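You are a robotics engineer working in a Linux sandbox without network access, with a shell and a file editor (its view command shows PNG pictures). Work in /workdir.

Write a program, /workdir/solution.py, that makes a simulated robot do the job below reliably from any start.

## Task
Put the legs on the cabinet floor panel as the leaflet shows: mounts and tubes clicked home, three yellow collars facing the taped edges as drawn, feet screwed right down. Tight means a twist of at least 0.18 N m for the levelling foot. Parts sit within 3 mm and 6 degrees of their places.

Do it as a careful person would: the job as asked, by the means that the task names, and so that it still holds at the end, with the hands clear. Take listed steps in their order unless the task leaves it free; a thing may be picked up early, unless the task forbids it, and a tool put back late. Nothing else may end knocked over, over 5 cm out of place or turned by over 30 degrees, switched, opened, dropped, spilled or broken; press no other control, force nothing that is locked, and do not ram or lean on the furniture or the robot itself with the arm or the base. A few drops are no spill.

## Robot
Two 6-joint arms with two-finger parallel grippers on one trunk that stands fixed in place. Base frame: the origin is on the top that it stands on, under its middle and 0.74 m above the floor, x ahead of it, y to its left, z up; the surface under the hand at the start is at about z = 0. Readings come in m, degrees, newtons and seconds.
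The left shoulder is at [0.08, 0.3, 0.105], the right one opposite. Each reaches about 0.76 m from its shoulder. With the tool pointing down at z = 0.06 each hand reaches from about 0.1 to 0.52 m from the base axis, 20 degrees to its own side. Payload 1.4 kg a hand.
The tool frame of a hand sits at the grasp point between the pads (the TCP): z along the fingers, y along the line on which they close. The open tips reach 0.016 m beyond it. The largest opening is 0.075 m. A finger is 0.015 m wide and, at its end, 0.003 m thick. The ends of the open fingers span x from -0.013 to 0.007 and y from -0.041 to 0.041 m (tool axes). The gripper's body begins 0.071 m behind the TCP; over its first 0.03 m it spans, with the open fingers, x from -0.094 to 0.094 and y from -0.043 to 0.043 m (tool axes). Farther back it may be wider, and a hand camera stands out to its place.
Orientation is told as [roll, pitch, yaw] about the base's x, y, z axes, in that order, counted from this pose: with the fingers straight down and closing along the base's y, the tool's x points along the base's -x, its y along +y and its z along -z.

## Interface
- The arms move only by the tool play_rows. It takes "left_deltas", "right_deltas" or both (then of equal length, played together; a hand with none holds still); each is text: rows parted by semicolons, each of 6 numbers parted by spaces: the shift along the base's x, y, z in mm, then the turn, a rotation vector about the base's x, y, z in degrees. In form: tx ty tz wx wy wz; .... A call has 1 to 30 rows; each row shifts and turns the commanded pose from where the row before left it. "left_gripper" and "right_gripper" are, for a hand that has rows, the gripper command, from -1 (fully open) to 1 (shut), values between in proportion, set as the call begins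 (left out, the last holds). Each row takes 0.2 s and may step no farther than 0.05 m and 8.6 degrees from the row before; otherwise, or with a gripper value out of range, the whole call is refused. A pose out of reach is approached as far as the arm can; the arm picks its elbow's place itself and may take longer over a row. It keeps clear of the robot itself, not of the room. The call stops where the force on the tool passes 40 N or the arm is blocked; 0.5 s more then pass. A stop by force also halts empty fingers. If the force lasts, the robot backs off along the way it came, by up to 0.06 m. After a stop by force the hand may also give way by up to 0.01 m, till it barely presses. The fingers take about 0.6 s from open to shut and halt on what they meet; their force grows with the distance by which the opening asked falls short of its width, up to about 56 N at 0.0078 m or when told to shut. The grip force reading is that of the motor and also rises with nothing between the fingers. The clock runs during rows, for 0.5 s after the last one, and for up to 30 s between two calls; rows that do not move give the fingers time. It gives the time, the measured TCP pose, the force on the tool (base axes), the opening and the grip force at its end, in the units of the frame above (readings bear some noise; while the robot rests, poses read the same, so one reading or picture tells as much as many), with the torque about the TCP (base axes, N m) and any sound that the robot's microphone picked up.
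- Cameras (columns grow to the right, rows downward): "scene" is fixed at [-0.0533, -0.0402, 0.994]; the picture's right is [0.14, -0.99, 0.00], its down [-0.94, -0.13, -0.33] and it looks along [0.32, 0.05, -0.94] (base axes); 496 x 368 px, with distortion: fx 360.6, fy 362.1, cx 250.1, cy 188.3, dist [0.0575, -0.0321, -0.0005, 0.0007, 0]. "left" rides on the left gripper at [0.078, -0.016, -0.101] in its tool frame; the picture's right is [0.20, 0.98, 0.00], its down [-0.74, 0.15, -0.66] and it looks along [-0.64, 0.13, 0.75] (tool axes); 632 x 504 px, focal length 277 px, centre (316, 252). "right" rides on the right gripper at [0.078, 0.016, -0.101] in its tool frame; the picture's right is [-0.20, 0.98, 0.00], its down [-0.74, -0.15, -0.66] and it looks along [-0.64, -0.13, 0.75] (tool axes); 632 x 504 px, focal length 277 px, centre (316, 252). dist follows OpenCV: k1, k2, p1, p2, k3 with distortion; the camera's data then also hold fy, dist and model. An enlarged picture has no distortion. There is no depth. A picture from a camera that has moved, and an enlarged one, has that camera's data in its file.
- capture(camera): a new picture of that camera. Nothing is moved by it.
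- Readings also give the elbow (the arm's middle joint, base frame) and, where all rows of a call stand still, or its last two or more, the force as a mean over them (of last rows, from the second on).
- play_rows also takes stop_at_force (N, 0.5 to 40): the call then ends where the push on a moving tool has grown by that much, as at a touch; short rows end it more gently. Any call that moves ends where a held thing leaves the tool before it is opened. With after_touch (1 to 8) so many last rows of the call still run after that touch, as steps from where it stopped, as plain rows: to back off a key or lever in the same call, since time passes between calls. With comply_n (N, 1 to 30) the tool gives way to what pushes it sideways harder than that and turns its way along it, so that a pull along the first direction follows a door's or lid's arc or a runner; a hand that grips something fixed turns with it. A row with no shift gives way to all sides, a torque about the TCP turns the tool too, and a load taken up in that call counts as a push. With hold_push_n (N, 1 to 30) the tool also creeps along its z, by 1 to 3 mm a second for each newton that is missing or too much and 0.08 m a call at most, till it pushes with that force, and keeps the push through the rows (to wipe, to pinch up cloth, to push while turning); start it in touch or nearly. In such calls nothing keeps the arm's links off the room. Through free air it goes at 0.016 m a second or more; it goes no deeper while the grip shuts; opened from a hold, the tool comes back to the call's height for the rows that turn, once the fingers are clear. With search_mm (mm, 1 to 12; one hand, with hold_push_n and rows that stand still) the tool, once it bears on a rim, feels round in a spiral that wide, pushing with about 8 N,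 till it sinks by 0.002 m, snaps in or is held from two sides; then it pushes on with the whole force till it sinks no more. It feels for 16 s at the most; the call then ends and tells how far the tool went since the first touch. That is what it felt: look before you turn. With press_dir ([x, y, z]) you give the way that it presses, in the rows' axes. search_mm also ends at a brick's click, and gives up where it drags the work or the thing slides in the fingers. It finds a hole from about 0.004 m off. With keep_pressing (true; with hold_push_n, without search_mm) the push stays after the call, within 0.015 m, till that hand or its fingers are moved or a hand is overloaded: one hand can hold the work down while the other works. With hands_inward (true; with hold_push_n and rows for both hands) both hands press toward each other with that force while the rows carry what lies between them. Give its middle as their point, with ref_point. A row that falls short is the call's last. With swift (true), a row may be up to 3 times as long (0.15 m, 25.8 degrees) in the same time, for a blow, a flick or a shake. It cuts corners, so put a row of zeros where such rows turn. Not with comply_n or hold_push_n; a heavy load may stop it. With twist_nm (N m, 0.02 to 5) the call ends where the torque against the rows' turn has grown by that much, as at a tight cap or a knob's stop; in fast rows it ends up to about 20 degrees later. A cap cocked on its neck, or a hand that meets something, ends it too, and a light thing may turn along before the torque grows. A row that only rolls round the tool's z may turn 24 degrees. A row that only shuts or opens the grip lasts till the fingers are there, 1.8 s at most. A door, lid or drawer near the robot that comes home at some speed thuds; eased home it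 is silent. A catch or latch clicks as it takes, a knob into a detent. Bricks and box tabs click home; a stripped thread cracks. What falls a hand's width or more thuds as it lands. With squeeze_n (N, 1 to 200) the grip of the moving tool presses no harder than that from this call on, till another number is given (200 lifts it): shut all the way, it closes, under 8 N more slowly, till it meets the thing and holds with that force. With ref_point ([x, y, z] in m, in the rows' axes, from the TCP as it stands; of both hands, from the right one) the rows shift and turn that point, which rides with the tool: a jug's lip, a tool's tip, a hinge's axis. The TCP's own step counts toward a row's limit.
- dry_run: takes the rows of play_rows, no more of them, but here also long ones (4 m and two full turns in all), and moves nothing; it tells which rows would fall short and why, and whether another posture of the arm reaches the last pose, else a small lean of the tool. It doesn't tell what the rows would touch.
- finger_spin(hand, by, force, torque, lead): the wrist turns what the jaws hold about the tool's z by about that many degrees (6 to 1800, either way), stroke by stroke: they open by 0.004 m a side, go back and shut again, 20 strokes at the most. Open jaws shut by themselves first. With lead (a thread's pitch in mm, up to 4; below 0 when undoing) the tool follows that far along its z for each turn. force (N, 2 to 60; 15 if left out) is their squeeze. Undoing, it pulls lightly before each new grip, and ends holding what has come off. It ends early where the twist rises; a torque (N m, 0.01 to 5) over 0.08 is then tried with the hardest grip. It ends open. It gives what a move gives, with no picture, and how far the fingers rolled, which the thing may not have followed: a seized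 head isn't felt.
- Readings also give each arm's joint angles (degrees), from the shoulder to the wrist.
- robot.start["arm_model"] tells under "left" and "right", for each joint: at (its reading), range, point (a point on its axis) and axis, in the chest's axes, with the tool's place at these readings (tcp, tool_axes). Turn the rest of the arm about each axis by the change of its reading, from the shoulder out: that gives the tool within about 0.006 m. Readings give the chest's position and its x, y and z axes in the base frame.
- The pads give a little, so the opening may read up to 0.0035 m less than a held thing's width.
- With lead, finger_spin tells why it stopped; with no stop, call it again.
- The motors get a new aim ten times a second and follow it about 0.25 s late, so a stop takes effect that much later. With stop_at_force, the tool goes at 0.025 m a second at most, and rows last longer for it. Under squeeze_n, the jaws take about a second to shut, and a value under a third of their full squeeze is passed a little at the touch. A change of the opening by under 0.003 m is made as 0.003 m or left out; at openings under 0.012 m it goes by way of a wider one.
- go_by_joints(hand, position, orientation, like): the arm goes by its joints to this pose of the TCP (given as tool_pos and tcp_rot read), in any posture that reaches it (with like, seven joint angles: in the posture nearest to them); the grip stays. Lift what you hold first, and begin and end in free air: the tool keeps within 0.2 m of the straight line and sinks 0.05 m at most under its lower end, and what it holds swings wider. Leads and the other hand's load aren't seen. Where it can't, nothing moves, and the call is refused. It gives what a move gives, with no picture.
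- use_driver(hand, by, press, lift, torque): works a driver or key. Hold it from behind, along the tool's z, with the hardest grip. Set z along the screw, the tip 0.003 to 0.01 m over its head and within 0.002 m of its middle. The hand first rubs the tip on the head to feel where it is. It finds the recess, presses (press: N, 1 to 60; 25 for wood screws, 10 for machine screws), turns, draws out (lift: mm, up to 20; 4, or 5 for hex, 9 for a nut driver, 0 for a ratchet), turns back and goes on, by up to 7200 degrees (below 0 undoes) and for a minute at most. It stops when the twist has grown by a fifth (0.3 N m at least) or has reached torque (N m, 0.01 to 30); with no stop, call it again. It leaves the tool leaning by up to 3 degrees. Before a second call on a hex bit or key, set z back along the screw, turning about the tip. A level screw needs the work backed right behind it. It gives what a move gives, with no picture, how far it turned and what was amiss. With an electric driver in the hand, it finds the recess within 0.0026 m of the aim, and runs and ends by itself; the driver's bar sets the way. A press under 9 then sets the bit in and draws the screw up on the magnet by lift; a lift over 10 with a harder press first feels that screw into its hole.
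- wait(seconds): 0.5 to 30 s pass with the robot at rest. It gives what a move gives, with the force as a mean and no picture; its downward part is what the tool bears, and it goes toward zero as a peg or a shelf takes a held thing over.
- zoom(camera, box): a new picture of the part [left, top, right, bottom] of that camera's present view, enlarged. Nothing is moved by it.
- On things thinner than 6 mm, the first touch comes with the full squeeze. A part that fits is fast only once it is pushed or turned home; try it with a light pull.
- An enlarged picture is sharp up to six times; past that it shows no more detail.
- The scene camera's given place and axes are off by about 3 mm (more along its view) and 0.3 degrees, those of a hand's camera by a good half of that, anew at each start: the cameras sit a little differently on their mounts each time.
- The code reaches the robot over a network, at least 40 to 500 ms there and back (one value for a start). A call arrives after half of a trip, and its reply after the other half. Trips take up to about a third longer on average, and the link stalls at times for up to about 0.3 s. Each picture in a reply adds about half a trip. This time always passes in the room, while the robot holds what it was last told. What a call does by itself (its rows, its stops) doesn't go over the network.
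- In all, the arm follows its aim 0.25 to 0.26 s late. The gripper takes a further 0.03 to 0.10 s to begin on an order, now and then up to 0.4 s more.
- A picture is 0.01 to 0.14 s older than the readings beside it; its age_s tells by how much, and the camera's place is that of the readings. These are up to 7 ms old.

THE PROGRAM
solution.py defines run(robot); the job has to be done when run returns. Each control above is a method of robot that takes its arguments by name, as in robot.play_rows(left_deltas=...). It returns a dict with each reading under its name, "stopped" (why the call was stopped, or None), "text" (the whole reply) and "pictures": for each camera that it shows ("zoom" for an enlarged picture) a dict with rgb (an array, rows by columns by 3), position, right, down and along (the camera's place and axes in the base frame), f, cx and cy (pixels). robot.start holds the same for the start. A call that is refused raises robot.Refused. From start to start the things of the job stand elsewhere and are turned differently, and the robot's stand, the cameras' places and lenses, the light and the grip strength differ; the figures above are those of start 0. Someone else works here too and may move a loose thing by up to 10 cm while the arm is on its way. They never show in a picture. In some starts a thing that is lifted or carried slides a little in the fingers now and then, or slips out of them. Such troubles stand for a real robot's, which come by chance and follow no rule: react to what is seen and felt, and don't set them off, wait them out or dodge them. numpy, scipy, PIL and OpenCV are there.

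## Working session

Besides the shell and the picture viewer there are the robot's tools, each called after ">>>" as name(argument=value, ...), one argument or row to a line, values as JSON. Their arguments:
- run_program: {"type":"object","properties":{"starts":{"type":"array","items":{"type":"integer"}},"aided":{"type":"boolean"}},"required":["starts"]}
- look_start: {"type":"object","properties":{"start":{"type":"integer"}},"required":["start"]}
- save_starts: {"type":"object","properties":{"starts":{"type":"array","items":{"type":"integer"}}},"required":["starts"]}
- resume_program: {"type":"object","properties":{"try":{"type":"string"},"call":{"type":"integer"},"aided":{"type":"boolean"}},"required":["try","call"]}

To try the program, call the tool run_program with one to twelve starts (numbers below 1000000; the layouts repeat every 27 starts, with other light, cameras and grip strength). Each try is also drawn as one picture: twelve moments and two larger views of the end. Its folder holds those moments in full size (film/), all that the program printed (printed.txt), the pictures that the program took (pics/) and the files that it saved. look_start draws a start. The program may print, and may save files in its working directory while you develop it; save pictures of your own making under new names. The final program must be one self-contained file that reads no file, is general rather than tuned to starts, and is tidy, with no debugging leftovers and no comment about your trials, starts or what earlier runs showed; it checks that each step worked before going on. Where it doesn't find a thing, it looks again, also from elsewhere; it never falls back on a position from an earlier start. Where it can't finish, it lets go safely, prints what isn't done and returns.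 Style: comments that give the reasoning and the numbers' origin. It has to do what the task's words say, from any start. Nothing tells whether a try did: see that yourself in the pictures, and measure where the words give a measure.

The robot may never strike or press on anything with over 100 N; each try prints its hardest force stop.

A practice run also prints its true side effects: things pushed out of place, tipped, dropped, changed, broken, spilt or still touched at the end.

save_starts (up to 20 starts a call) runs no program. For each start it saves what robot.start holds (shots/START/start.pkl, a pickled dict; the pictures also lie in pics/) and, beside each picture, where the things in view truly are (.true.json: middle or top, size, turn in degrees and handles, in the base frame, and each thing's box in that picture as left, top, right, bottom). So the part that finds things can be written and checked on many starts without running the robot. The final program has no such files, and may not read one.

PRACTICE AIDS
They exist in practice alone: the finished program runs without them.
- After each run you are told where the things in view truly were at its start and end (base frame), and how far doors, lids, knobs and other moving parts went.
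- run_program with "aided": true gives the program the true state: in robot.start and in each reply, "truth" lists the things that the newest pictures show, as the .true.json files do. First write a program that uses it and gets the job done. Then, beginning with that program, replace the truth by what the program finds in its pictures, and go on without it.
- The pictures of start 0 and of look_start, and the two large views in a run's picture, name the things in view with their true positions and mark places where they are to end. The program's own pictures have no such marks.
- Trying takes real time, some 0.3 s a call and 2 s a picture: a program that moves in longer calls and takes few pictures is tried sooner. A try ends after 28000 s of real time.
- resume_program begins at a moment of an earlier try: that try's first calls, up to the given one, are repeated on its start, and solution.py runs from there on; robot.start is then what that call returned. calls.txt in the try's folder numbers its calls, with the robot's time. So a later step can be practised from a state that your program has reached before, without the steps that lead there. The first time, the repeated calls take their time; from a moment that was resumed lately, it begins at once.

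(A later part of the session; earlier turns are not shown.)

```bash
cd /workdir && cat dev/a_geom.py dev/b_kin.py dev/c_holes.py
```

```text
import collections
import contextlib
import functools
import itertools
import re

import cv2
import numpy as np
from scipy.optimize import least_squares
from scipy.spatial.transform import Rotation

UP = np.array([0.0, 0.0, 1.0])
TOOL_DOWN = np.diag([-1.0, 1.0, -1.0])    # tool axes at roll = pitch = yaw = 0


def rot(vector):
    """Rotation matrix of a rotation vector (radians)."""
    return cv2.Rodrigues(np.asarray(vector, float))[0]


def rotvec(matrix):
    return Rotation.from_matrix(matrix).as_rotvec()


def about_z(degrees):
    return rot([0.0, 0.0, np.radians(degrees)])


def wrap(degrees, period=360.0):
    return (degrees + period / 2) % period - period / 2


def heading(vector):
    return np.degrees(np.arctan2(vector[1], vector[0]))


def norm(vector):
    return float(np.linalg.norm(vector))


def angle_about(axis, a, b):
    """The turn (radians) about the axis from direction a to direction b."""
    across = [axis[1] * a[2] - axis[2] * a[1], axis[2] * a[0] - axis[0] * a[2], axis[0] * a[1] - axis[1] * a[0]]
    return np.arctan2(b @ across, a @ b - (a @ axis) * (b @ axis))


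class Pose:
    """A rigid frame: origin p and axes R (as columns)."""

    def __init__(self, p=(0, 0, 0), R=None):
        self.p = np.array(p, float)
        self.R = np.eye(3) if R is None else np.array(R, float)

    def __mul__(self, other):
        return Pose(self.p + self.R @ other.p, self.R @ other.R)

    def __call__(self, points):
        return np.asarray(points, float) @ self.R.T + self.p

    def inv(self):
        return Pose(-self.R.T @ self.p, self.R.T)

    def shifted(self, shift):
        return Pose(self.p + shift, self.R)

    def raised(self, height):
        return Pose(self.p + height * UP, self.R)

    def nudged(self, twist):
        """Shifted by twist[:3] and turned about its own origin by twist[3:], both in base axes."""
        return Pose(self.p + twist[:3], rot(twist[3:]) @ self.R)

    def twist_to(self, other):
        return np.r_[other.p - self.p, rotvec(other.R @ self.R.T)]

    def turned_about(self, point, turn):
        return Pose(point + turn @ (self.p - point), turn @ self.R)

    @property
    def yaw(self):
        return heading(self.R[:, 0])

    @property
    def tilt(self):
        return np.degrees(np.arccos(np.clip(self.R[2, 2], -1, 1)))


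def flat_pose(x, y, z, yaw=0.0):
    return Pose((x, y, z), about_z(yaw))


def tool_pose(point, azimuth, lean):
    """Fingers leaning from straight down toward the azimuth; the pads stay upright."""
    return Pose(point, about_z(azimuth) @ rot([0.0, -np.radians(lean), 0.0]) @ TOOL_DOWN)


class View:
    """A picture without distortion, with the camera's corrected pose (right, down, along)."""

    def __init__(self, picture):
        self.rgb = np.ascontiguousarray(picture["rgb"])
        self.f = float(picture["f"])
        self.centre = np.array([picture["cx"], picture["cy"]], float)
        axes = np.array([picture["right"], picture["down"], picture["along"]], float).T
        self.pose = self.given = Pose(picture["position"], Rotation.from_matrix(axes).as_matrix())
        self.size = np.array(self.rgb.shape[1::-1])
        self.shades, self.masks = {}, {}
        self.hidden = np.zeros(self.rgb.shape[:2], np.uint8)    # 1 where the robot is in the way

    def project(self, points, pose=None):
        pose = pose or self.pose
        local = (np.asarray(points, float) - pose.p) @ pose.R
        return local[..., :2] / np.maximum(local[..., 2:], 1e-3) * self.f + self.centre

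    def depth(self, points):
        return (points - self.pose.p) @ self.pose.R[:, 2]

    def scale(self, point):
        """Pixels a metre at a point; nothing of interest is nearer than the fingertips."""
        return self.f / max(self.depth(point), 0.12)

    def rays(self, pixels):
        flat = (np.asarray(pixels, float) - self.centre) / self.f
        return np.concatenate([flat, np.ones(flat.shape[:-1] + (1,))], -1) @ self.pose.R.T

    def inside(self, pixels, border=2):
        return np.all((pixels > border) & (pixels < self.size - 1 - border), axis=-1)

    def box_round(self, points):
        """A part of the picture, of its shape and at least 0.4 of its size, that holds the points."""
        pixels = self.project(points)
        low, high = np.clip(pixels.min(0), 0, self.size), np.clip(pixels.max(0), 0, self.size)
        half = self.size / 2 * np.clip(1.1 * ((high - low) / self.size).max(), 0.4, 1.0)
        middle = np.clip((low + high) / 2, half, self.size - half)
        return [int(round(edge)) for edge in np.r_[middle - half, middle + half]]


JOINTS = [0, 1, 3, 4, 5, 6]    # the third of the seven readings is a joint that this arm lacks


class Kinematics:
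    """The nominal arm of robot.start["arm_model"] and its errors, learnt from pictures."""

    # Errors: 6 joint offsets, 4 sags (rad per N m, joints 2 to 5), 6 backlashes, the arm's
    # stand (shift, tilt) and the camera's seat (shift, turn). Means and spreads are those of
    # hand-camera measurements of this arm; the seat's are the ones that the manual gives. The
    # stand's place and turn are left free, since the panel's aren't known beforehand.
    ERROR_MEAN = np.r_[np.zeros(6), np.radians([0.04, 0.08, 0.24, 0.28]),
                       np.radians([-0.13, -0.01, -0.01, 0, -0.06, -0.04]),
                       0, 0, 0, 0, np.radians(-0.9), 0, np.zeros(6)]
    ERROR_SPREAD = np.r_[np.radians([1.0, 0.7, 0.7, 2.0, 2.0, 3.0]), np.radians([0.03, 0.06, 0.08, 0.2]),
                         np.radians([0.03] * 6), 0.03, 0.03, 0.005, np.radians([0.4, 0.4, 4.0]),
                         [0.002] * 3, np.radians([0.17] * 3)]

    def __init__(self, model, chest):
        self.q0 = np.radians(model["at"])[JOINTS]
        self.limits = np.radians(model["range"])[JOINTS]
        self.points = np.array(model["point"])[JOINTS] + chest
        self.axes = np.array(model["axis"])[JOINTS]
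        self.axes /= np.linalg.norm(self.axes, axis=1)[:, None]
        axes = Rotation.from_matrix(np.array(model["tool_axes"]).T).as_matrix()
        self.home = Pose(np.array(model["tcp"]) + chest, axes)
        self.base = self.points[0]
        self.cross = self.points[5] + self.axes[5] * ((self.points[4] - self.points[5]) @ self.axes[5])
        self.errors = self.ERROR_MEAN.copy()
        self.jaws = Pose()    # the middle between the pads lies up to 2.5 mm beside the TCP that is read

    def forward(self, q):
        """The tool's pose, and each joint's axis and a point on it."""
        R, t = np.eye(3), np.zeros(3)
        axes, points = np.empty((6, 3)), np.empty((6, 3))
        for i in range(6):
            axes[i], points[i] = R @ self.axes[i], R @ self.points[i] + t
            R = R @ rot(self.axes[i] * (q[i] - self.q0[i]))
            t = points[i] - R @ self.points[i]
        return Pose(R @ self.home.p + t, R @ self.home.R), axes, points

    def inverse(self, pose):
        """Joint angles for a pose as the motors read it (elbow up), or None.

        Joints 2 to 4 are parallel, and the last two axes meet in the arm's plane."""
        (spin, pitch, _, _, swing, roll), (_, shoulder, elbow, wrist, _, _) = self.axes, self.points
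        target = (pose * self.home.inv())(self.cross)
        d1 = angle_about(spin, self.cross - self.base, target - self.base)
        back = rot(-spin * d1)
        turn = back @ pose.R @ self.home.R.T
        d234 = angle_about(pitch, roll, turn @ roll)
        tipped = rot(pitch * d234)
        d5 = angle_about(swing, roll, tipped.T @ turn @ roll)
        d6 = angle_about(roll, swing, rot(-swing * d5) @ tipped.T @ turn @ swing)
        span = self.base + back @ (target - self.base) - tipped @ (self.cross - wrist) - shoulder
        upper, fore = elbow - shoulder, wrist - elbow
        cosine = (span @ span - upper @ upper - fore @ fore) / (2 * norm(upper) * norm(fore))
        if abs(cosine) > 1:
            return None
        d3 = np.arccos(cosine) - angle_about(pitch, upper, fore)
        d2 = angle_about(pitch, upper + rot(pitch * d3) @ fore, span)
        return self.q0 + wrap(np.array([d1, d2, d3, d234 - d2 - d3, d5, d6]), 2 * np.pi)

    def jacobian(self, q):
        tool, axes, points = self.forward(q)
        return np.vstack([np.cross(axes, tool.p - points).T, axes.T])

    def margin(self, q):
        """Degrees to the nearest joint limit."""
        if q is None:
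            return -np.inf
        return np.degrees(min((q - self.limits[:, 0]).min(), (self.limits[:, 1] - q).min()))

    def gravity_torques(self, q):
        """From rough link masses (kg); only the shape matters, the sag factors are fitted."""
        tool, axes, at = self.forward(q)
        centres = np.array([(at[1] + at[2]) / 2, (at[2] + at[3]) / 2, (at[3] + at[4]) / 2, at[5],
                            tool.p - 0.11 * tool.R[:, 2]])
        weights = 9.81 * np.array([1.4, 1.0, 0.45, 0.4, 0.6])
        torques = np.zeros(6)
        for i in range(1, 6):
            moment = weights[i - 1:] @ (centres[i - 1:] - at[i])
            torques[i] = axes[i, 1] * moment[0] - axes[i, 0] * moment[1]
        return torques

    def correction(self, q, direction, errors=None, torques=None):
        """The motion that takes the tool from where it is read to where it is."""
        e = self.errors if errors is None else errors
        torques = self.gravity_torques(q) if torques is None else torques
        bend = e[:6] + e[10:16] * direction
        bend[1:5] += e[6:10] * torques[1:5]
        stand = Pose().turned_about(self.base, rot(e[19:22])).shifted(e[16:19])
        return stand * self.forward(q + bend)[0] * self.forward(q)[0].inv()

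    def camera_seat(self, errors=None):
        e = self.errors if errors is None else errors
        return Pose(e[22:25], rot(e[25:28]))

    def solve(self, pose):
        """Joint readings at which the tool truly has this pose, or None."""
        pose = pose * self.jaws.inv()
        q = self.inverse(pose)
        for _ in range(2):
            if q is not None:
                q = self.inverse(self.correction(q, 0.0).inv() * pose)
        return q

    def true_pose(self, q):
        return self.correction(q, 0.0) * self.forward(q)[0] * self.jaws

    def calibrate(self, shots):
        """Fit the errors to shots: (q, direction, given camera pose, seen pose, its weights).

        Returns each shot's misfit in standard deviations."""
        torques = [self.gravity_torques(shot[0]) for shot in shots]

        def misfit(x):
            e = self.ERROR_MEAN + x * self.ERROR_SPREAD
            seat = self.camera_seat(e)
            return np.concatenate([weights @ seen.twist_to(self.correction(q, direction, e, torque) * given * seat)
                                   for (q, direction, given, seen, weights), torque in zip(shots, torques)])

        x, trust = (self.errors - self.ERROR_MEAN) / self.ERROR_SPREAD, np.ones(6 * len(shots))
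        for _ in range(3):
            misses = misfit(x)
            rows = np.array([misfit(x + 0.01 * unit) - misses for unit in np.eye(len(x))]).T / 0.01
            for _ in range(4):    # a shot that disagrees with the others loses its weight
                step = np.linalg.solve(rows.T * trust @ rows + np.eye(len(x)), -rows.T * trust @ misses - x)
                sizes = np.sqrt(((misses + rows @ step).reshape(-1, 6) ** 2).mean(axis=1))
                trust = np.repeat(1 / (1 + (sizes / 2) ** 2), 6)
            x = x + step
        self.errors = self.ERROR_MEAN + x * self.ERROR_SPREAD
        return sizes

    def anchor(self):
        """Move the frame so that the stand is square and the hand started where it was read; returns that motion.

        At the start pose the readings are right to 2 or 3 mm, whatever the joints' errors are."""
        before = self.correction(self.q0, 0.0)
        self.errors[21] = 0.0
        self.errors[16:18] += (self.home.p - self.correction(self.q0, 0.0)(self.home.p))[:2]
        return self.correction(self.q0, 0.0) * before.inv()


# The panel's frame lies in the middle of its top face; -x points to the FRONT tape and -y to
# the END tape. Sizes are measured in hand-camera pictures.
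PANEL_TOP = 0.018
LEG_PLACES = np.array([[0.088, -0.092, 0], [0.088, 0.092, 0], [-0.088, -0.092, 0], [-0.088, 0.092, 0]])
PEG_PLACES = 0.016 * np.array([[1, 1, 0], [-1, 1, 0], [-1, -1, 0], [1, -1, 0]])
HOLES = (LEG_PLACES[:, None] + PEG_PLACES).reshape(-1, 3)
HOLE_RADIUS = 0.004
TAPES = np.array([point for along in np.linspace(-0.04, 0.04, 17) for point in ([-0.115, along, 0], [along, -0.115, 0])])


def dark_spots(view):
    """Middles (pixels) of the dark spots that have a hole's size if they lie on the panel."""
    grey = cv2.cvtColor(view.rgb, cv2.COLOR_RGB2GRAY).astype(np.float32)
    widest = int(2.6 * HOLE_RADIUS * view.f / (view.pose.p[2] - PANEL_TOP)) + 5
    paper = cv2.morphologyEx(cv2.GaussianBlur(grey, (0, 0), 1.0), cv2.MORPH_CLOSE, np.ones((widest | 1,) * 2))
    dark = (grey < 0.72 * paper) & (paper > 60) & (view.hidden == 0)
    _, _, stats, middles = cv2.connectedComponentsWithStats(dark.astype(np.uint8))
    stats, middles = stats[1:], middles[1:]
    rays = view.rays(middles)
    depth = (view.pose.p[2] - PANEL_TOP) / np.maximum(-rays[:, 2], 1e-3)
    area = np.pi * (HOLE_RADIUS * view.f / depth) ** 2 * np.maximum(-rays[:, 2], 1e-3)
    good = (stats[:, 4] > 0.5 * area) & (stats[:, 4] < 1.7 * area + 8) & (stats[:, 4] > 6)
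    good &= (stats[:, 4] > 0.5 * stats[:, 2] * stats[:, 3]) & view.inside(middles, stats[:, 2:4].max(1)[:, None] / 2 + 1)
    return middles[good]


def vote_for_panel(view, panel, reach, turns):
    """The poses of the panel and the camera that put most holes on dark spots, or None twice.

    The panel lies up to reach (m) from the given pose; the camera may be tipped by up to 6 degrees."""
    rays, best = view.rays(dark_spots(view)), (4.0, None, None)
    for tip in itertools.product((0, -0.07, 0.07), (0, -0.07, 0.07), (0,)):
        camera, ahead = view.pose.turned_about(view.pose.p, rot(tip)), rays @ rot(tip).T
        ground = camera.p + ahead * (PANEL_TOP - camera.p[2]) / np.minimum(ahead[:, 2:], -1e-3)
        # Each pairing of a spot with a hole proposes a shift; the right one suits many other pairs.
        for turn in turns:
            turned = panel.turned_about(panel.p, about_z(turn))
            shifts = (ground[:, None] - turned(HOLES)).reshape(-1, 3)
            shifts = shifts[np.linalg.norm(shifts, axis=1) < reach]
            votes = np.exp(-((shifts[:, None] - shifts) ** 2).sum(2) / 0.007 ** 2).sum(1)
            if votes.max(initial=0) > best[0]:
                best = (votes.max(), turned.shifted(shifts[votes.argmax()]), camera)
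    return best[1:]


def match_holes(view, panel, reach):
    """The camera's pose from the panel's holes, which lie up to reach (m) from where expected.

    Returns the pose and the matrix that weighs a twist from it, or None."""
    spots, holes = dark_spots(view), panel(HOLES)
    seen, camera = vote_for_panel(view, panel, reach, range(-12, 13, 2))
    if seen is None:
        return None
    pose, loose = panel * seen.inv() * camera, np.r_[[1 / 0.02] * 3, [1 / 0.06] * 3]
    for tolerance in (0.014, 0.012, 0.008, 0.004, 0.002, 0.001):
        gaps = np.linalg.norm(view.project(holes, pose)[:, None] - spots, axis=2)
        hit = gaps.min(1) < tolerance * view.f / np.linalg.norm(holes - pose.p, axis=1)
        if hit.sum() < 7:
            return None
        targets, start = spots[gaps.argmin(1)[hit]], pose
        fit = least_squares(lambda x: np.r_[(view.project(holes[hit], start.nudged(x)) - targets).ravel(), 0.1 * loose * x],
                            np.zeros(6), loss="soft_l1")
        pose = start.nudged(fit.x)
    if np.sqrt(np.mean(fit.fun[:-6] ** 2)) > 0.4 or hit.reshape(4, 4).any(1).sum() < 3:
        return None
    # Spots are found to 0.15 px; what the arm's model can't explain is 0.35 mm and 0.08 degrees.
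    covariance = np.linalg.inv(fit.jac.T @ fit.jac) * 0.15 ** 2 + np.diag([0.00035] * 3 + [0.0014] * 3) ** 2
    return pose, np.linalg.cholesky(np.linalg.inv(covariance)).T


def tape_contrast(view, panel, pose):
    """How much yellower a picture, taken from this pose, is on the tapes than just inside them."""
    tapes, within = (view.project(panel(TAPES * scale), pose) for scale in (1.0, 0.7))
    shown = view.inside(tapes) & view.inside(within) & (sample(view.hidden, tapes[None])[0] == 0)
    contrast = sample(shade(view, "yellow"), tapes[None]) - sample(shade(view, "yellow"), within[None])
    return np.median(contrast[0, shown]) if shown.sum() > 12 else 0.0


def panel_in(view, guess):
    """The bare panel's pose within 0.2 m of the guess, or None."""
    # Two groups of holes also suit a panel that lies a leg's spacing off, so each search spans less than that.
    for shift in sorted(itertools.product((0, -0.12, 0.12), (0, -0.12, 0.12), (0,)), key=norm):
        near, _ = vote_for_panel(view, guess.shifted(shift), 0.087, range(-45, 45, 3))
        # The holes look the same after half a turn, and nearly so after a quarter; the tapes tell the sides.
        for turn in (0, 90, -90, 180) if near else ():
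            panel = near.turned_about(near.p, about_z(turn))
            match = match_holes(view, panel, 0.03)
            if match and tape_contrast(view, panel, match[0]) > 0.25:
                return panel
    return None
```

```bash
cd /workdir && cat dev/d_fit.py dev/e_parts.py dev/x_dev.py
```

```text
OUTLINE_STEP = 0.002


def prism(outline, z0, z1):
    """Corners (m) of an upright convex solid; the arguments are in mm."""
    outline = np.asarray(outline, float)
    return np.vstack([np.c_[outline, np.full(len(outline), z)] for z in (z0, z1)]) / 1000


def circle(radius, x=0.0, y=0.0, start=0.0, end=360.0, count=36):
    angles = np.radians(np.linspace(start, end, count, endpoint=end - start < 360))
    return np.c_[x + radius * np.cos(angles), y + radius * np.sin(angles)]


def rectangle(x0, x1, y0, y1):
    return np.array([[x0, y0], [x1, y0], [x1, y1], [x0, y1]], float)


def lathe(*profile, x=0.0, y=0.0):
    """A convex turned solid from (radius, z) pairs in mm."""
    return np.vstack([np.c_[circle(radius, x, y), np.full(36, z)] for radius, z in profile]) / 1000


def hull_of(pixels):
    """Indices of a point set's outline, clockwise in the picture."""
    return cv2.convexHull(pixels.astype(np.float32), returnPoints=False)[:, 0]


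def cover(view, solids, grow=0):
    """Mask of the pixels that convex solids (corners in the base frame) cover."""
    mask = np.zeros(view.rgb.shape[:2], np.uint8)
    for solid in solids:
        depth = view.depth(solid)
        if depth.max() > 0.02:
            pixels = np.clip(view.project(solid[depth > 0.01]), -20000, 20000)
            cv2.fillConvexPoly(mask, np.round(pixels[hull_of(pixels)] * 8).astype(np.int32), 1, shift=3)
    return cv2.dilate(mask, np.ones((2 * grow + 1,) * 2)) if grow else mask


def outline(view, solids, pose):
    """Points (in the part's frame) along its silhouette, with their outward normals in the picture."""
    points, normals, hulls = [], [], []
    for solid in solids:
        solid = solid[view.depth(pose(solid)) > 0.03]
        if len(solid) < 3:
            continue
        pixels = view.project(pose(solid))
        order = hull_of(pixels)
        corners, pixels = solid[order], pixels[order]
        hulls.append(pixels)
        steps, sides = np.roll(corners, -1, 0) - corners, np.roll(pixels, -1, 0) - pixels
        run = np.r_[0, np.cumsum(np.linalg.norm(sides, axis=1))]
        stride = OUTLINE_STEP * view.scale(pose(corners.mean(0)))
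        at = np.arange(stride / 2, run[-1], stride)
        k = np.searchsorted(run, at, side="right") - 1
        length = (run[k + 1] - run[k])[:, None]
        points.append(corners[k] + steps[k] * (at - run[k])[:, None] / length)
        normals.append(sides[k][:, ::-1] * [1, -1] / length)
    points, normals = np.vstack([np.empty((0, 3))] + points), np.vstack([np.empty((0, 2))] + normals)
    shown = view.inside(view.project(pose(points)), 4)
    points, normals = points[shown], normals[shown]
    # A point is on the silhouette if the spot just outside it belongs to none of the solids.
    beyond, free = view.project(pose(points)) + 1.5 * normals, np.ones(len(points), bool)
    for pixels in hulls:
        outward = (np.roll(pixels, -1, 0) - pixels)[:, ::-1] * [1, -1]
        free &= (beyond @ outward.T > (pixels * outward).sum(1)).any(1)
    return points[free], normals[free]


def sample(image, pixels):
    grid = pixels.astype(np.float32).reshape(-1, pixels.shape[-2], 2)
    values = cv2.remap(image, grid, None, cv2.INTER_LINEAR, borderMode=cv2.BORDER_REPLICATE)
    return values.reshape(pixels.shape[:-1] + image.shape[2:])


def shade(view, colour):
    """A picture in which a thing of this colour is higher than what surrounds it.

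    Logarithms make the edges equally strong in light and in shadow."""
    if colour not in view.shades:
        red, green, blue = np.log(cv2.GaussianBlur(view.rgb.astype(np.float32), (0, 0), 0.7) + 8).transpose(2, 0, 1)
        view.shades[colour] = {"black": -green, "white": (red + blue) / 2, "yellow": red - blue}[colour]
    return view.shades[colour]


def find_edges(view, colour, pixels, normals, reach):
    """Along each normal, the offset (pixels) of the best fall in shade, and the fall's height."""
    def along(image, offsets):
        return np.mean([sample(image, (pixels + side * normals[:, ::-1] * [1, -1])[:, None] + offsets[..., None] * normals[:, None])
                        for side in (-1.5, 0, 1.5)], axis=0)

    offsets = np.arange(-reach - 1.0, reach + 1.5, 0.5)
    line = along(shade(view, colour), offsets)
    fall = line[:, :-4] - line[:, 4:]
    k = (fall * np.exp(-(offsets[2:-2] / (1.5 * reach)) ** 2)).argmax(1)
    # The place is taken from the plain colours: in logarithms it leans to the dark side, by up to 2 pixels.
    near = offsets[k + 2, None] + np.arange(-2.5, 2.6, 0.5)
    slope = (np.diff(along(view.rgb, near), axis=1) ** 2).sum(2) + 1e-9
    return (slope * (near[:, 1:] - 0.25)).sum(1) / slope.sum(1), fall[np.arange(len(k)), k]


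def edge_support(view, colour, pixels, normals, width):
    """0 to 1 at each pixel: how clearly the shade falls across it along the normal."""
    image = shade(view, colour)
    fall = sample(image, pixels - width * normals) - sample(image, pixels + width * normals)
    return np.clip(fall / 0.35, -0.3, 1.0)


def visible_outlines(view, pieces, pose, hidden):
    """For each (colour, solids) of a thing, the outline that neither the mask nor a later piece hides."""
    found = []
    for colour, solids in pieces[::-1]:
        points, normals = outline(view, solids, pose)
        columns, rows = np.round(view.project(pose(points))).astype(int).T
        good = hidden[rows, columns] == 0
        if good.any():
            found.append((view, colour, points[good], normals[good]))
        if len(pieces) > 1:
            hidden = hidden | cover(view, [pose(solid) for solid in solids], 2)
    return found


def sweep_outline(outlines, pose, twists, width):
    """For each twist of the thing, the number of outline points within width (m) of an edge."""
    turns = Rotation.from_rotvec(twists[:, 3:]).as_matrix() @ pose.R
    score = np.zeros(len(twists))
    for view, colour, points, normals in outlines:
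        every = len(points) // 60 + 1
        moved = points[::every] @ turns.transpose(0, 2, 1) + (pose.p + twists[:, :3])[:, None]
        score += every * edge_support(view, colour, view.project(moved), normals[::every],
                                      max(1.2, width * view.scale(pose.p))).sum(1)
    return score


def fit_outline(views, pieces, pose, freedom, others=(), sweep=(), slack=0.00012):
    """Refine a thing's pose so that its silhouette lies on the pictures' edges.

    freedom: rows of twists (about the thing's origin), each one standard deviation long.
    others: solids that hide the thing or merge with it.
    sweep: rows of freedom to be searched first, over three deviations either way.
    slack: how well (m) the model and the cameras' poses can be expected to agree.
    Returns the pose, the share of the visible silhouette that lies on an edge, and its length (m)."""
    start, x = pose, np.zeros(len(freedom))
    masks = [view.hidden | cover(view, others, int(0.001 * view.scale(pose.p)) + 1) for view in views]

    def outlines_at(where):
        return [found for view, mask in zip(views, masks) for found in visible_outlines(view, pieces, where, mask)]

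    if sweep:
        outlines, span, width = outlines_at(pose), 3.0, 0.0025
        for _ in range(3):
            trials = np.tile(x, (9 ** len(sweep), 1))
            trials[:, list(sweep)] += list(itertools.product(np.linspace(-span, span, 9), repeat=len(sweep)))
            score = sweep_outline(outlines, start, trials @ freedom, width) - 0.1 * (trials ** 2).sum(1)
            x, span, width = trials[score.argmax()], span / 3, width / 2
    for reach in (0.003, 0.0015, 0.001, 0.001):
        pose, rows, misses, strong = start.nudged(x @ freedom), [], [], []
        for view, colour, points, normals in outlines_at(pose):
            pixels, scale = view.project(pose(points)), view.scale(pose.p)
            offsets, heights = find_edges(view, colour, pixels, normals, max(2, round((reach + slack) * scale)))
            noise = 0.2 + slack * scale    # pixels
            moves = [view.project(pose.nudged(0.01 * twist)(points)) - pixels for twist in freedom]
            rows.append((np.array(moves) * normals).sum(2).T / 0.01 / noise)
            misses.append(offsets / noise)
            strong.append(np.clip(heights / 0.3, 0, 1) * (heights > 0.08))
        if sum(map(len, rows)) < 12:
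            return start, 0.0, 0.0
        rows, misses, strong = np.vstack(rows), np.concatenate(misses), np.concatenate(strong)
        step = np.zeros(len(x))
        for tolerance in (6.0, 4.0, 2.5, 2.0, 2.0):
            weights = 0.3 * strong / (1 + ((misses - rows @ step) / tolerance) ** 2) ** 2
            step = np.linalg.solve(rows.T * weights @ rows + np.eye(len(x)), rows.T * weights @ misses - x)
        x = x + step
    share = float(np.mean(strong * (np.abs(misses - rows @ step) < 2.5)))
    return start.nudged(x @ freedom), share, len(rows) * OUTLINE_STEP


def best_of(fits, enough):
    """The fit with the largest share; once one has enough, no more are made."""
    best = None
    for fit in fits:
        best = max(best or fit, fit, key=lambda each: each[1])
        if best[1] > enough:
            break
    return best


def freedom_about(pose, frame, shifts, turns):
    """Twists of a thing that may shift (mm) along and turn (degrees) about a frame's axes."""
    rows = [np.r_[axis * size / 1000, 0, 0, 0] for axis, size in zip(frame.R.T, shifts)]
    for axis, size in zip(frame.R.T, turns):
        turn = axis * np.radians(size)
        rows.append(np.r_[np.cross(turn, pose.p - frame.p), turn])
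    return np.array(rows)


# Each part's origin is on its axis, in the face that it stands on; sizes in mm, measured in
# close pictures. A collar's plate looks along its -x.
def rounded_square(half, radius):
    inner = half - radius
    return np.vstack([circle(radius, inner * np.sign(np.cos(np.radians(a + 45))),
                             inner * np.sign(np.sin(np.radians(a + 45))), a, a + 90, 6) for a in (0, 90, 180, 270)])


def ring_sector(start, end):
    """A convex piece of a collar's ring, whose bore widens downward."""
    return np.vstack([np.c_[np.vstack([circle(22, 0, 0, start, end, 4), circle(bore, 0, 0, start, end, 2)]), np.full(6, z)]
                      for bore, z in ((19.4, 0.6), (18.5, 15.1))]) / 1000


COLLAR_PLATE = prism(rectangle(-30.7, -27.1, -19.8, 19.8), 0.2, 23.8)
SHAPES = {
    "mount": [np.vstack([prism(rounded_square(29, 7), 9.4, 12.5), prism(rounded_square(28.5, 7), 9, 13)]),
              lathe((22.5, 13), (22.5, 34.4), (21.9, 35))]
    + [lathe((2.8, 0), (3.8, 1.5), (3.8, 9), x=1000 * x, y=1000 * y) for x, y, _ in PEG_PLACES],
    "tube": [lathe((17, 0), (18, 1), (18, 103.4), (17.4, 104)), lathe((20.5, 57), (21, 57.5), (21, 61.5), (20.5, 62))],
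    "collar": [ring_sector(a, a + 20) for a in range(40, 320, 20)] + [prism(circle(2.05, 15.8, y, count=12), 0.6, 15.1) for y in (13.2, -13.2)]
    + [COLLAR_PLATE, prism(rectangle(-27.1, -21.3, -6, 6), 0.6, 15.1)],
    "foot": [lathe((25.7, 27), (26.7, 28), (26.7, 38.8), (25.7, 41)), lathe((11.3, 0), (13, 2), (13, 27))],
}
TUBE_NECK = lathe((17.5, 77), (17.5, 104))    # what stands out of a collar and hides its far side
HEIGHTS = {"mount": 0.035, "tube": 0.104, "collar": 0.024, "foot": 0.041}
COLOURS = {"mount": "black", "tube": "black", "collar": "yellow", "foot": "black"}
PANEL_SHAPE = prism(rectangle(-133, 133, -132, 132), -18, 0)
PANEL_FACE = np.linspace(PANEL_SHAPE[4:], np.roll(PANEL_SHAPE[4:], 1, 0), 12, endpoint=False).reshape(-1, 3)
# Cuts through a finger at the tool's z: its span in x and its thickness (mm), measured from the other hand's camera.
FINGER_CUTS = np.array([(-72, -90, 10, 30), (-56, -90, 10, 30), (-30, -42, 9, 12), (16, -6, 6, 3)])


def hand_solids(gap):
    """Fingers and body in the tool's frame."""
    solids = [prism(rectangle(-92, 10, -43, 43), -101, -71)]
    for side in (1, -1):
        rings = [prism(rectangle(x0, x1, side * 500 * gap, side * (500 * gap + thick)), z, z)[:4] for z, x0, x1, thick in FINGER_CUTS]
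        solids += [np.vstack(pair) for pair in zip(rings, rings[1:])]
    return solids


import pickle,time,traceback,copy
LOG=open('log.txt','w')
np.set_printoptions(precision=2,suppress=True,linewidth=250)
def log(*a,when=True): when and print(*[round(float(x),4) if isinstance(x,np.floating) else x for x in a],file=LOG,flush=True)
SAVED=[]; CALLS=[0]; POINTS=[]; RESUME=None
def save(name,view,fits=(),**k):
    name=f'{CALLS[0]}{name}'
    if view is None: SAVED.append(dict(name=name,**k)); return
    SAVED.append(dict(name=name,jpg=cv2.imencode('.png',view.rgb)[1],hid=cv2.imencode('.png',view.hidden)[1],f=view.f,cx=view.centre[0],cy=view.centre[1],p=view.pose.p,R=view.pose.R,gp=view.given.p,gR=view.given.R,fits=[(s,P.p,P.R) for s,P in fits],**k))
def save_all(name,views):
    for i,v in enumerate(views): save(f'{name}{i}',v)
def plain(x):
    if isinstance(x,(Pose,Part,Bench,Kinematics,Arm,View,Job,Link)): return ('@',type(x).__name__,{k:plain(v) for k,v in vars(x).items() if k not in('robot','link','worked_out','reply','shades','masks')})
    if isinstance(x,list): return [plain(v) for v in x]
    if isinstance(x,tuple): return tuple(plain(v) for v in x)
    if isinstance(x,dict): return {k:plain(v) for k,v in x.items()}
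    return copy.copy(x)
def unplain(x):
    if isinstance(x,tuple) and len(x)==3 and isinstance(x[0],str) and x[0]=='@':
        o=object.__new__(globals()[x[1]]); vars(o).update({k:unplain(v) for k,v in x[2].items()}); return o
    if isinstance(x,list): return [unplain(v) for v in x]
    if isinstance(x,tuple): return tuple(unplain(v) for v in x)
    if isinstance(x,dict): return {k:unplain(v) for k,v in x.items()}
    return x
def checkpoint(job):
    log('@',CALLS[0],'cpu',round(time.process_time()),'real',round(time.time()-T0)); s=plain(job)
    for a in s[2]['arms']: a[2]['lens'][2]['rgb']=None; a[2]['lens'][2]['hidden']=None
    s[2]['bench'][2]['clutter']=s[2]['bench'][2]['clutter'].astype(np.float16)
    POINTS.append((CALLS[0],s,job.link.clicks)); pickle.dump(POINTS,open('points.pkl','wb'))
TRUE={}
def truth_log(truth):
    for t in truth:
        if 'panel' in t['name']: TRUE['panel']=flat_pose(*t['centre'][:2],0,t['yaw']+90)
    if 'panel' not in TRUE: return
    for t in truth:
        if t['name'] in('leg mount','leg tube','plinth collar','levelling foot'):
            P=TRUE['panel'].inv()*flat_pose(*t['centre'],t['yaw']+90)
            if 'collar' in t['name']: P=P.shifted(P.R[:,0]*.0067)
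            for leg,at in enumerate(LEG_PLACES):
                if norm((P.p-at)[:2])<.004 and 'foot' not in t['name']:
                    now=np.r_[1000*(P.p-at),P.yaw]; k=(t['name'],leg)
                    if k not in TRUE or abs(wrap(now[3]-TRUE[k][3]))>.5: TRUE[k]=now; log('        true',CALLS[0],*k,now)
class Counting:
    def __init__(s,r): s.r=r; s.start=r.start; s.Refused=r.Refused
    def __getattr__(s,n):
        def f(**k):
            r=getattr(s.r,n)(**k); CALLS[0]+=1
            if r.get('truth'): truth_log(r['truth'])
            for key in r:
                if key=='stopped' and r[key] or not(key.startswith(('left_','right_','chest')) or key in('taken','stopped','text','time','stops so far','pictures','truth','arm_model') or 'joints allow' in key or 'times; it' in key or 'stopped in row' in key or 'in reach' in key): log('   !',CALLS[0],key[:150],':',str(r[key])[:200])
            return r
        return f
T0=time.time(); plain_run=run
def run(robot):
    robot=Counting(robot)
    try:
        if RESUME is None: return plain_run(robot)
        n,s,clicks=[p for p in pickle.load(open(f'/workdir/runs/{RESUME[0]}/points.pkl','rb')) if p[0]==RESUME[1]][-1]
        job=unplain(s); job.link=Link(robot); job.link.clicks=clicks; [vars(job.bench).setdefault(*kv) for kv in dict(setbacks=[],edge=.4,worked_out={}).items()]; [vars(job).setdefault(*kv) for kv in dict(repeats=0,prepared=True,aligned=set(),doubts=set(),turned=[0.]*4,last_leg=0).items()]; CALLS[0]=n
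        for a in job.arms:
            if a.part: a.part=min(job.bench.loose,key=lambda p:norm(p.pose.p-a.part.pose.p))
        for a in job.arms: a.link=job.link; vars(a.kin).setdefault('jaws',Pose()); a.wound=0.; vars(a).setdefault('opening',.075); a.note(robot.wait(seconds=.5))
        resumed(job)
    except Exception: log(traceback.format_exc())
    finally: pickle.dump(SAVED,open('views.pkl','wb')); log('end',CALLS[0],'cpu',round(time.process_time()),'real',round(time.time()-T0))
def resumed(job): job.work(); job.finish()
```

```bash
cd /workdir && cat dev/f_arm.py
```

```text
STILL = np.zeros(6)
FULL_GAP = 0.075
# Joint stiffness (N m a radian), measured by pressing the shut fingers on the panel.
STIFFNESS = np.array([80.0, 80.0, 80.0, 10.0, 10.0, 10.0])
# Balls round the left hand that the robot keeps off its own body, fitted to what dry_run allows:
# the middle (x, y, z) and how far it stays from the upper arm, the stand and the base plate.
HAND_BALLS = np.array([[74, -17, -102, 55, 79, 55], [83, -20, -184, 80, 109, 75],    # the camera and its stalk
                       [3, -61, -58, 51, 74, 44], [1, 61, -55, 51, 74, 44],          # the fingers' roots
                       [-63, -40, -63, 73, 97, 66], [-48, 43, -59, 68, 92, 56],      # the body
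                       [-29, -2, -15, 96, 99, 76]]) / 1000                           # the tips


def row_of(twist):
    return " ".join(f"{value:.3f}" for value in np.r_[1000 * twist[:3], np.degrees(twist[3:])])


class Trouble(Exception):
    """A step didn't go as planned."""


class Moved(Trouble):
    """Something isn't where it was last seen."""


class Link:
    """Passes calls on to the robot and counts the catches that are heard to take and to let go."""

    def __init__(self, robot):
        self.robot, self.clicks = robot, 0

    def call(self, control, **arguments):
        try:
            reply = getattr(self.robot, control)(**arguments)
        except self.robot.Refused as refusal:
            raise Trouble(f"{control} was refused: {refusal}") from refusal
        heard = re.findall(r"[a-z]+", str(reply.get("heard", "")))
        self.clicks += heard.count("snap") - heard.count("pop")
        return reply


class Arm:
    """One arm. Its pose is the true one as far as known: the reading with the learnt errors."""

    def __init__(self, link, side, start):
        self.link, self.side = link, side
        self.outward = 1 if side == "left" else -1
        self.kin = Kinematics(start["arm_model"][side], np.array(start["chest position"]))
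        self.q = np.radians(start[side + "_joint angles"])[JOINTS]
        self.direction = np.zeros(6)      # the side of its backlash that each joint lies on
        self.part = self.hold = None      # the part in the fingers, and its pose in the tool's frame
        self.wound = 0.0                  # the force (N) with which it is commanded to bear down
        self.opening = FULL_GAP           # the gap at which the fingers last stood open
        self.note(start)
        self.lens = View(start["pictures"][side])
        self.lens_place = self.read.inv() * self.lens.given

    def note(self, reply):
        self.reply = reply
        q = np.radians(reply[self.side + "_joint angles"])[JOINTS]
        self.direction = np.clip(self.direction + (q - self.q) / np.radians(0.15), -1, 1)
        self.q = q
        turn = Rotation.from_euler("xyz", reply[self.side + "_tcp_rot"], degrees=True).as_matrix()
        self.read = Pose(reply[self.side + "_tool_pos"], turn @ TOOL_DOWN)
        self.fix = self.kin.correction(q, self.direction)
        self.pose = self.fix * self.read * self.kin.jaws
        self.force = np.array(reply[self.side + "_contact_force"])
        self.torque = np.array(reply[self.side + "_ft_torque"])
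        self.gap = reply[self.side + "_finger_gap"]
        if self.part:
            self.part.pose = self.pose * self.hold

    def posture(self):
        q = self.kin.inverse(self.read)
        return self.q if q is None else q

    def play(self, twists, gap=None, **options):
        """Play twists (m, radians) as rows, cut to the allowed length; False if twist_nm ended them."""
        rows = []
        for twist in twists:
            pieces = int(max(norm(twist[:3]) / 0.045, norm(twist[3:]) / 0.14)) + 1
            rows += [row_of(twist / pieces)] * pieces
        if gap is not None:
            options[self.side + "_gripper"] = float(np.clip(1 - 2 * gap / FULL_GAP, -1, 1))
            self.opening = gap or self.opening
        for first in range(0, len(rows), 30):
            self.note(self.link.call("play_rows", **{self.side + "_deltas": ";".join(rows[first:first + 30])}, **options))
            stopped = self.reply.get("stopped")
            if stopped:    # the robot then takes the measured pose as the commanded one
                self.wound = 0.0
            if stopped and "twist_nm" in options and "torque" in stopped:
                return False
            if stopped:
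                raise Trouble(stopped)
        return True

    def grip(self, gap, squeeze=200):
        self.play([STILL], gap, squeeze_n=squeeze)

    def twists_through(self, postures):
        poses = [self.kin.forward(q)[0] for q in postures]
        return [a.twist_to(b) for a, b in zip(poses, poses[1:])]

    def follow(self, postures, gap=None):
        """Go through joint postures. Rows are relative, so the arm's present sag is carried along."""
        if postures:
            self.play(self.twists_through([self.posture()] + postures) + [STILL], gap)

    def would_reach(self, pose, rise):
        """Whether the robot, which keeps clear of itself, would come down on a pose from rise (m) above it."""
        stops = [self.posture(), self.within_reach(pose.raised(rise + 0.06)), self.kin.solve(pose.raised(rise)), self.kin.solve(pose)]
        if any(q is None for q in stops):
            return False
        path = stops[:1] + [q for a, b, count in zip(stops, stops[1:], (12, 3, 2)) for q in np.linspace(a, b, count + 1)[1:]]
        reply = self.link.call("dry_run", **{self.side + "_deltas": ";".join(map(row_of, self.twists_through(path)))})
        short = re.search(r"fall short: row ([\d, ]+)", reply["text"])
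        return not short or max(map(int, re.findall(r"\d+", short[1]))) < 15

    def line(self, pose, step=0.012):
        """Go straight to a pose that is near."""
        end = self.kin.solve(pose)
        if self.kin.margin(end) < -1:
            raise Trouble("a pose is out of reach")
        # The reading's error changes along the way, but over a short line it changes evenly.
        whole = self.read.twist_to(self.kin.correction(end, self.direction).inv() * pose * self.kin.jaws.inv())
        count = int(max(norm(whole[:3]) / step, norm(whole[3:]) / 0.08)) + 1
        self.play([whole / count] * count + [STILL])

    def miss(self, pose):
        """How far (m) the tool is from a pose; a turn counts as at 0.1 m from the TCP."""
        twist = self.pose.twist_to(pose)
        return max(norm(twist[:3]), 0.1 * norm(twist[3:]))

    def settle(self, pose, tolerance=0.001, tries=4, off_centre=1.0):
        """Friction leaves each move about 1 mm off, so correct until it happens to be close.

        off_centre (m) is a limit of its own along the line on which the fingers close."""
        for attempt in range(tries + 3):    # the last three only if it is still far off
            if self.miss(pose) < tolerance and abs((pose.p - self.pose.p) @ pose.R[:, 1]) < off_centre:
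                break
            if attempt >= tries and self.miss(pose) < tolerance + 0.003:
                break
            log('      settle', attempt, self.pose.twist_to(pose) * np.repeat([1000, 57.3], 3), when=attempt and self.miss(pose) > tolerance + 0.002)
            self.line(pose)
            if norm(self.force) > 12:    # more than the joints' friction
                break
        if self.miss(pose) > tolerance + 0.004:
            log('   held up', attempt, self.pose.twist_to(pose) * np.repeat([1000, 57.3], 3), self.force, np.degrees(self.q), self.reply['text'][-200:])
            raise Trouble(f"the {self.side} hand is held up {1000 * self.miss(pose):.0f} mm short")

    def shift(self, height):
        rows = int(abs(height) / 0.004) + 1
        self.play([np.r_[height / rows * UP, 0, 0, 0]] * rows + [STILL])

    def sink(self, most, lowest=0.0):
        """Go down until the tool bears on something or is at the lowest height; returns the length commanded.

        The first step is the longest, since friction swallows some 5 mm of it."""
        done, step = 0.0, 0.009
        while done < most + 0.01 and self.pose.p[2] > lowest:
            before = self.pose.p[2]
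            self.shift(-step)
            done += step
            if self.force[2] > 4.5 or (done > 0.01 and step > 0.004 > 0.0015 > before - self.pose.p[2] and self.force[2] > 2):
                break
            step = 0.0025 if lowest else 0.005
        return done

    def bearing(self, q, point, force):
        """What to command so that, at posture q, the tool bears straight down at a point.

        Soft joints would tip the tool and let it skid, so each joint is commanded past its
        place by just what the force will bend it back."""
        lever = point - self.kin.true_pose(q).p
        return q + force * self.kin.jacobian(q).T @ np.r_[-UP, np.cross(lever, -UP)] / STIFFNESS

    def bear(self, point, force, gap=None):
        """Change the force with which the tool bears down at a point."""
        q, forces = self.posture(), np.linspace(self.wound, force, int(abs(force - self.wound) / 7) + 3)
        self.wound = force
        self.play(self.twists_through([self.bearing(q, point, each) for each in forces]) + [STILL], gap)

    def strength(self, q, point, wanted):
        """How much of a wanted force (N) the arm can bear down with at posture q.

        The robot counts an arm as blocked once its command lies 0.15 m from where it is."""
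        for force in range(wanted, 0, -4):
            aim = self.bearing(q, point, force)
            if self.kin.margin(aim) > 0 and norm(self.kin.forward(aim)[0].p - point) < 0.15 and self.own_clearance(aim) > 0:
                return force
        return 0

    def press(self, point, done):
        """Press at a point, ever harder, until done(), nearly at the 40 N stop, or as hard as the arm can."""
        with contextlib.suppress(Trouble):
            while not done() and self.force[2] < 35 and self.wound < 55:
                self.bear(point, self.wound + np.clip((37 - self.force[2]) / 3, 1.5, 8))
                log('      press', round(self.wound), self.force, round(1000 * self.pose.p[2], 1), self.link.clicks)
                if "out of reach" in self.reply["text"]:
                    break
        # It stays bearing a little: a pull would undo the catch.
        self.bear(point, np.clip(self.wound - self.force[2] + 4, 0, self.wound))
        self.wound = 0.0

    def orbit(self, point, degrees, drop=0.0, **options):
        """Turn the tool about the upright through a point, bearing down as before; False if twist_nm ended it."""
        shares = np.linspace(0, 1, int(abs(degrees) / 7) + 2)
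        postures = [self.kin.solve(self.pose.turned_about(point, about_z(degrees * share)).raised(-drop * share))
                    for share in shares]
        if min(map(self.kin.margin, postures)) < -1:
            raise Trouble("a turn is out of reach")
        return self.play(self.twists_through([self.bearing(q, point, self.wound) for q in postures]) + [STILL], **options)

    def azimuth(self, point):
        return heading(np.asarray(point) - self.kin.base)

    def own_clearance(self, q):
        """How far (m) a posture is from those at which the robot stops short of its own body."""
        tool, _, at = self.kin.forward(q)
        balls = tool(HAND_BALLS[:, :3] * [1, self.outward, 1])
        upper, lifted = (at[2] - at[1]) / norm(at[2] - at[1]), balls - at[1]
        standing = np.abs(balls - self.kin.base * [1, 1, 0])
        gaps = np.array([lifted - upper * np.maximum(lifted @ upper, 0)[:, None], np.maximum(standing - [0, 0, 0.081], 0),
                         np.maximum(standing - [0.016, 0.09, 0.021], 0)])
        return (np.linalg.norm(gaps, axis=2) - HAND_BALLS[:, 3:].T).min()

    def within_reach(self, pose, margin=4.0):
        """The posture for a pose, with as little extra lean away from the shoulder as it takes."""
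        across = about_z(self.azimuth(pose.p))[:, 1]
        for extra in range(0, 61, 3):
            leaning = pose.turned_about(pose.p, rot(-across * np.radians(extra)))
            if self.kin.margin(self.kin.inverse(leaning)) > margin - 6:
                q = self.kin.solve(leaning)
                if self.kin.margin(q) > margin:
                    return q
        return None

    def between(self, start, end):
        """Postures from start to end, evenly by the joints, in steps of 5 degrees or 25 mm."""
        if end is None:
            raise Trouble("a pose is out of reach")
        distance = norm(self.kin.forward(start)[0].p - self.kin.forward(end)[0].p)
        count = int(max(np.degrees(np.abs(end - start).max()) / 5, distance / 0.025)) + 1
        return [start + (end - start) * (i + 1) / count for i in range(count)]

    def look(self, points=None):
        """A picture from the hand's camera, enlarged round the points if any are given."""
        # The pose that comes with a picture strays by up to 1 mm from the hand's reading. The
        # reading is used instead, so that what is seen is measured exactly from the fingers.
        given = self.read * self.lens_place
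        self.lens.pose = self.fix * given * self.kin.camera_seat()
        view = View(self.link.call("capture", camera=self.side)["pictures"][self.side] if points is None
                    else self.link.call("zoom", camera=self.side, box=self.lens.box_round(points))["pictures"]["zoom"])
        view.given, view.pose = given, self.lens.pose
        view.hidden = cover(view, self.hand(), 3)
        return view

    def hand(self):
        return [self.pose(solid) for solid in hand_solids(self.gap + 0.001)]

    def links(self):
        """Rough solids round the whole arm, which is 0.1 m thick at most, to mask it in pictures."""
        at = self.fix(self.kin.forward(self.q)[2])
        joints = [self.kin.base * [1, 1, 0], at[1], at[2], at[3], at[4], self.pose([-0.04, 0, -0.11]),
                  self.pose(self.lens_place.p)]
        ball = lathe((30, -50), (55, -20), (55, 20), (30, 50))[::4]
        # The forearm is cranked: it begins 0.06 m beside the elbow's axis.
        balls = [joint + ball * (1.8 if i == 2 else 1.0) for i, joint in enumerate(joints)]
        return [np.vstack(pair) for pair in zip(balls, balls[1:])] + self.hand()
```

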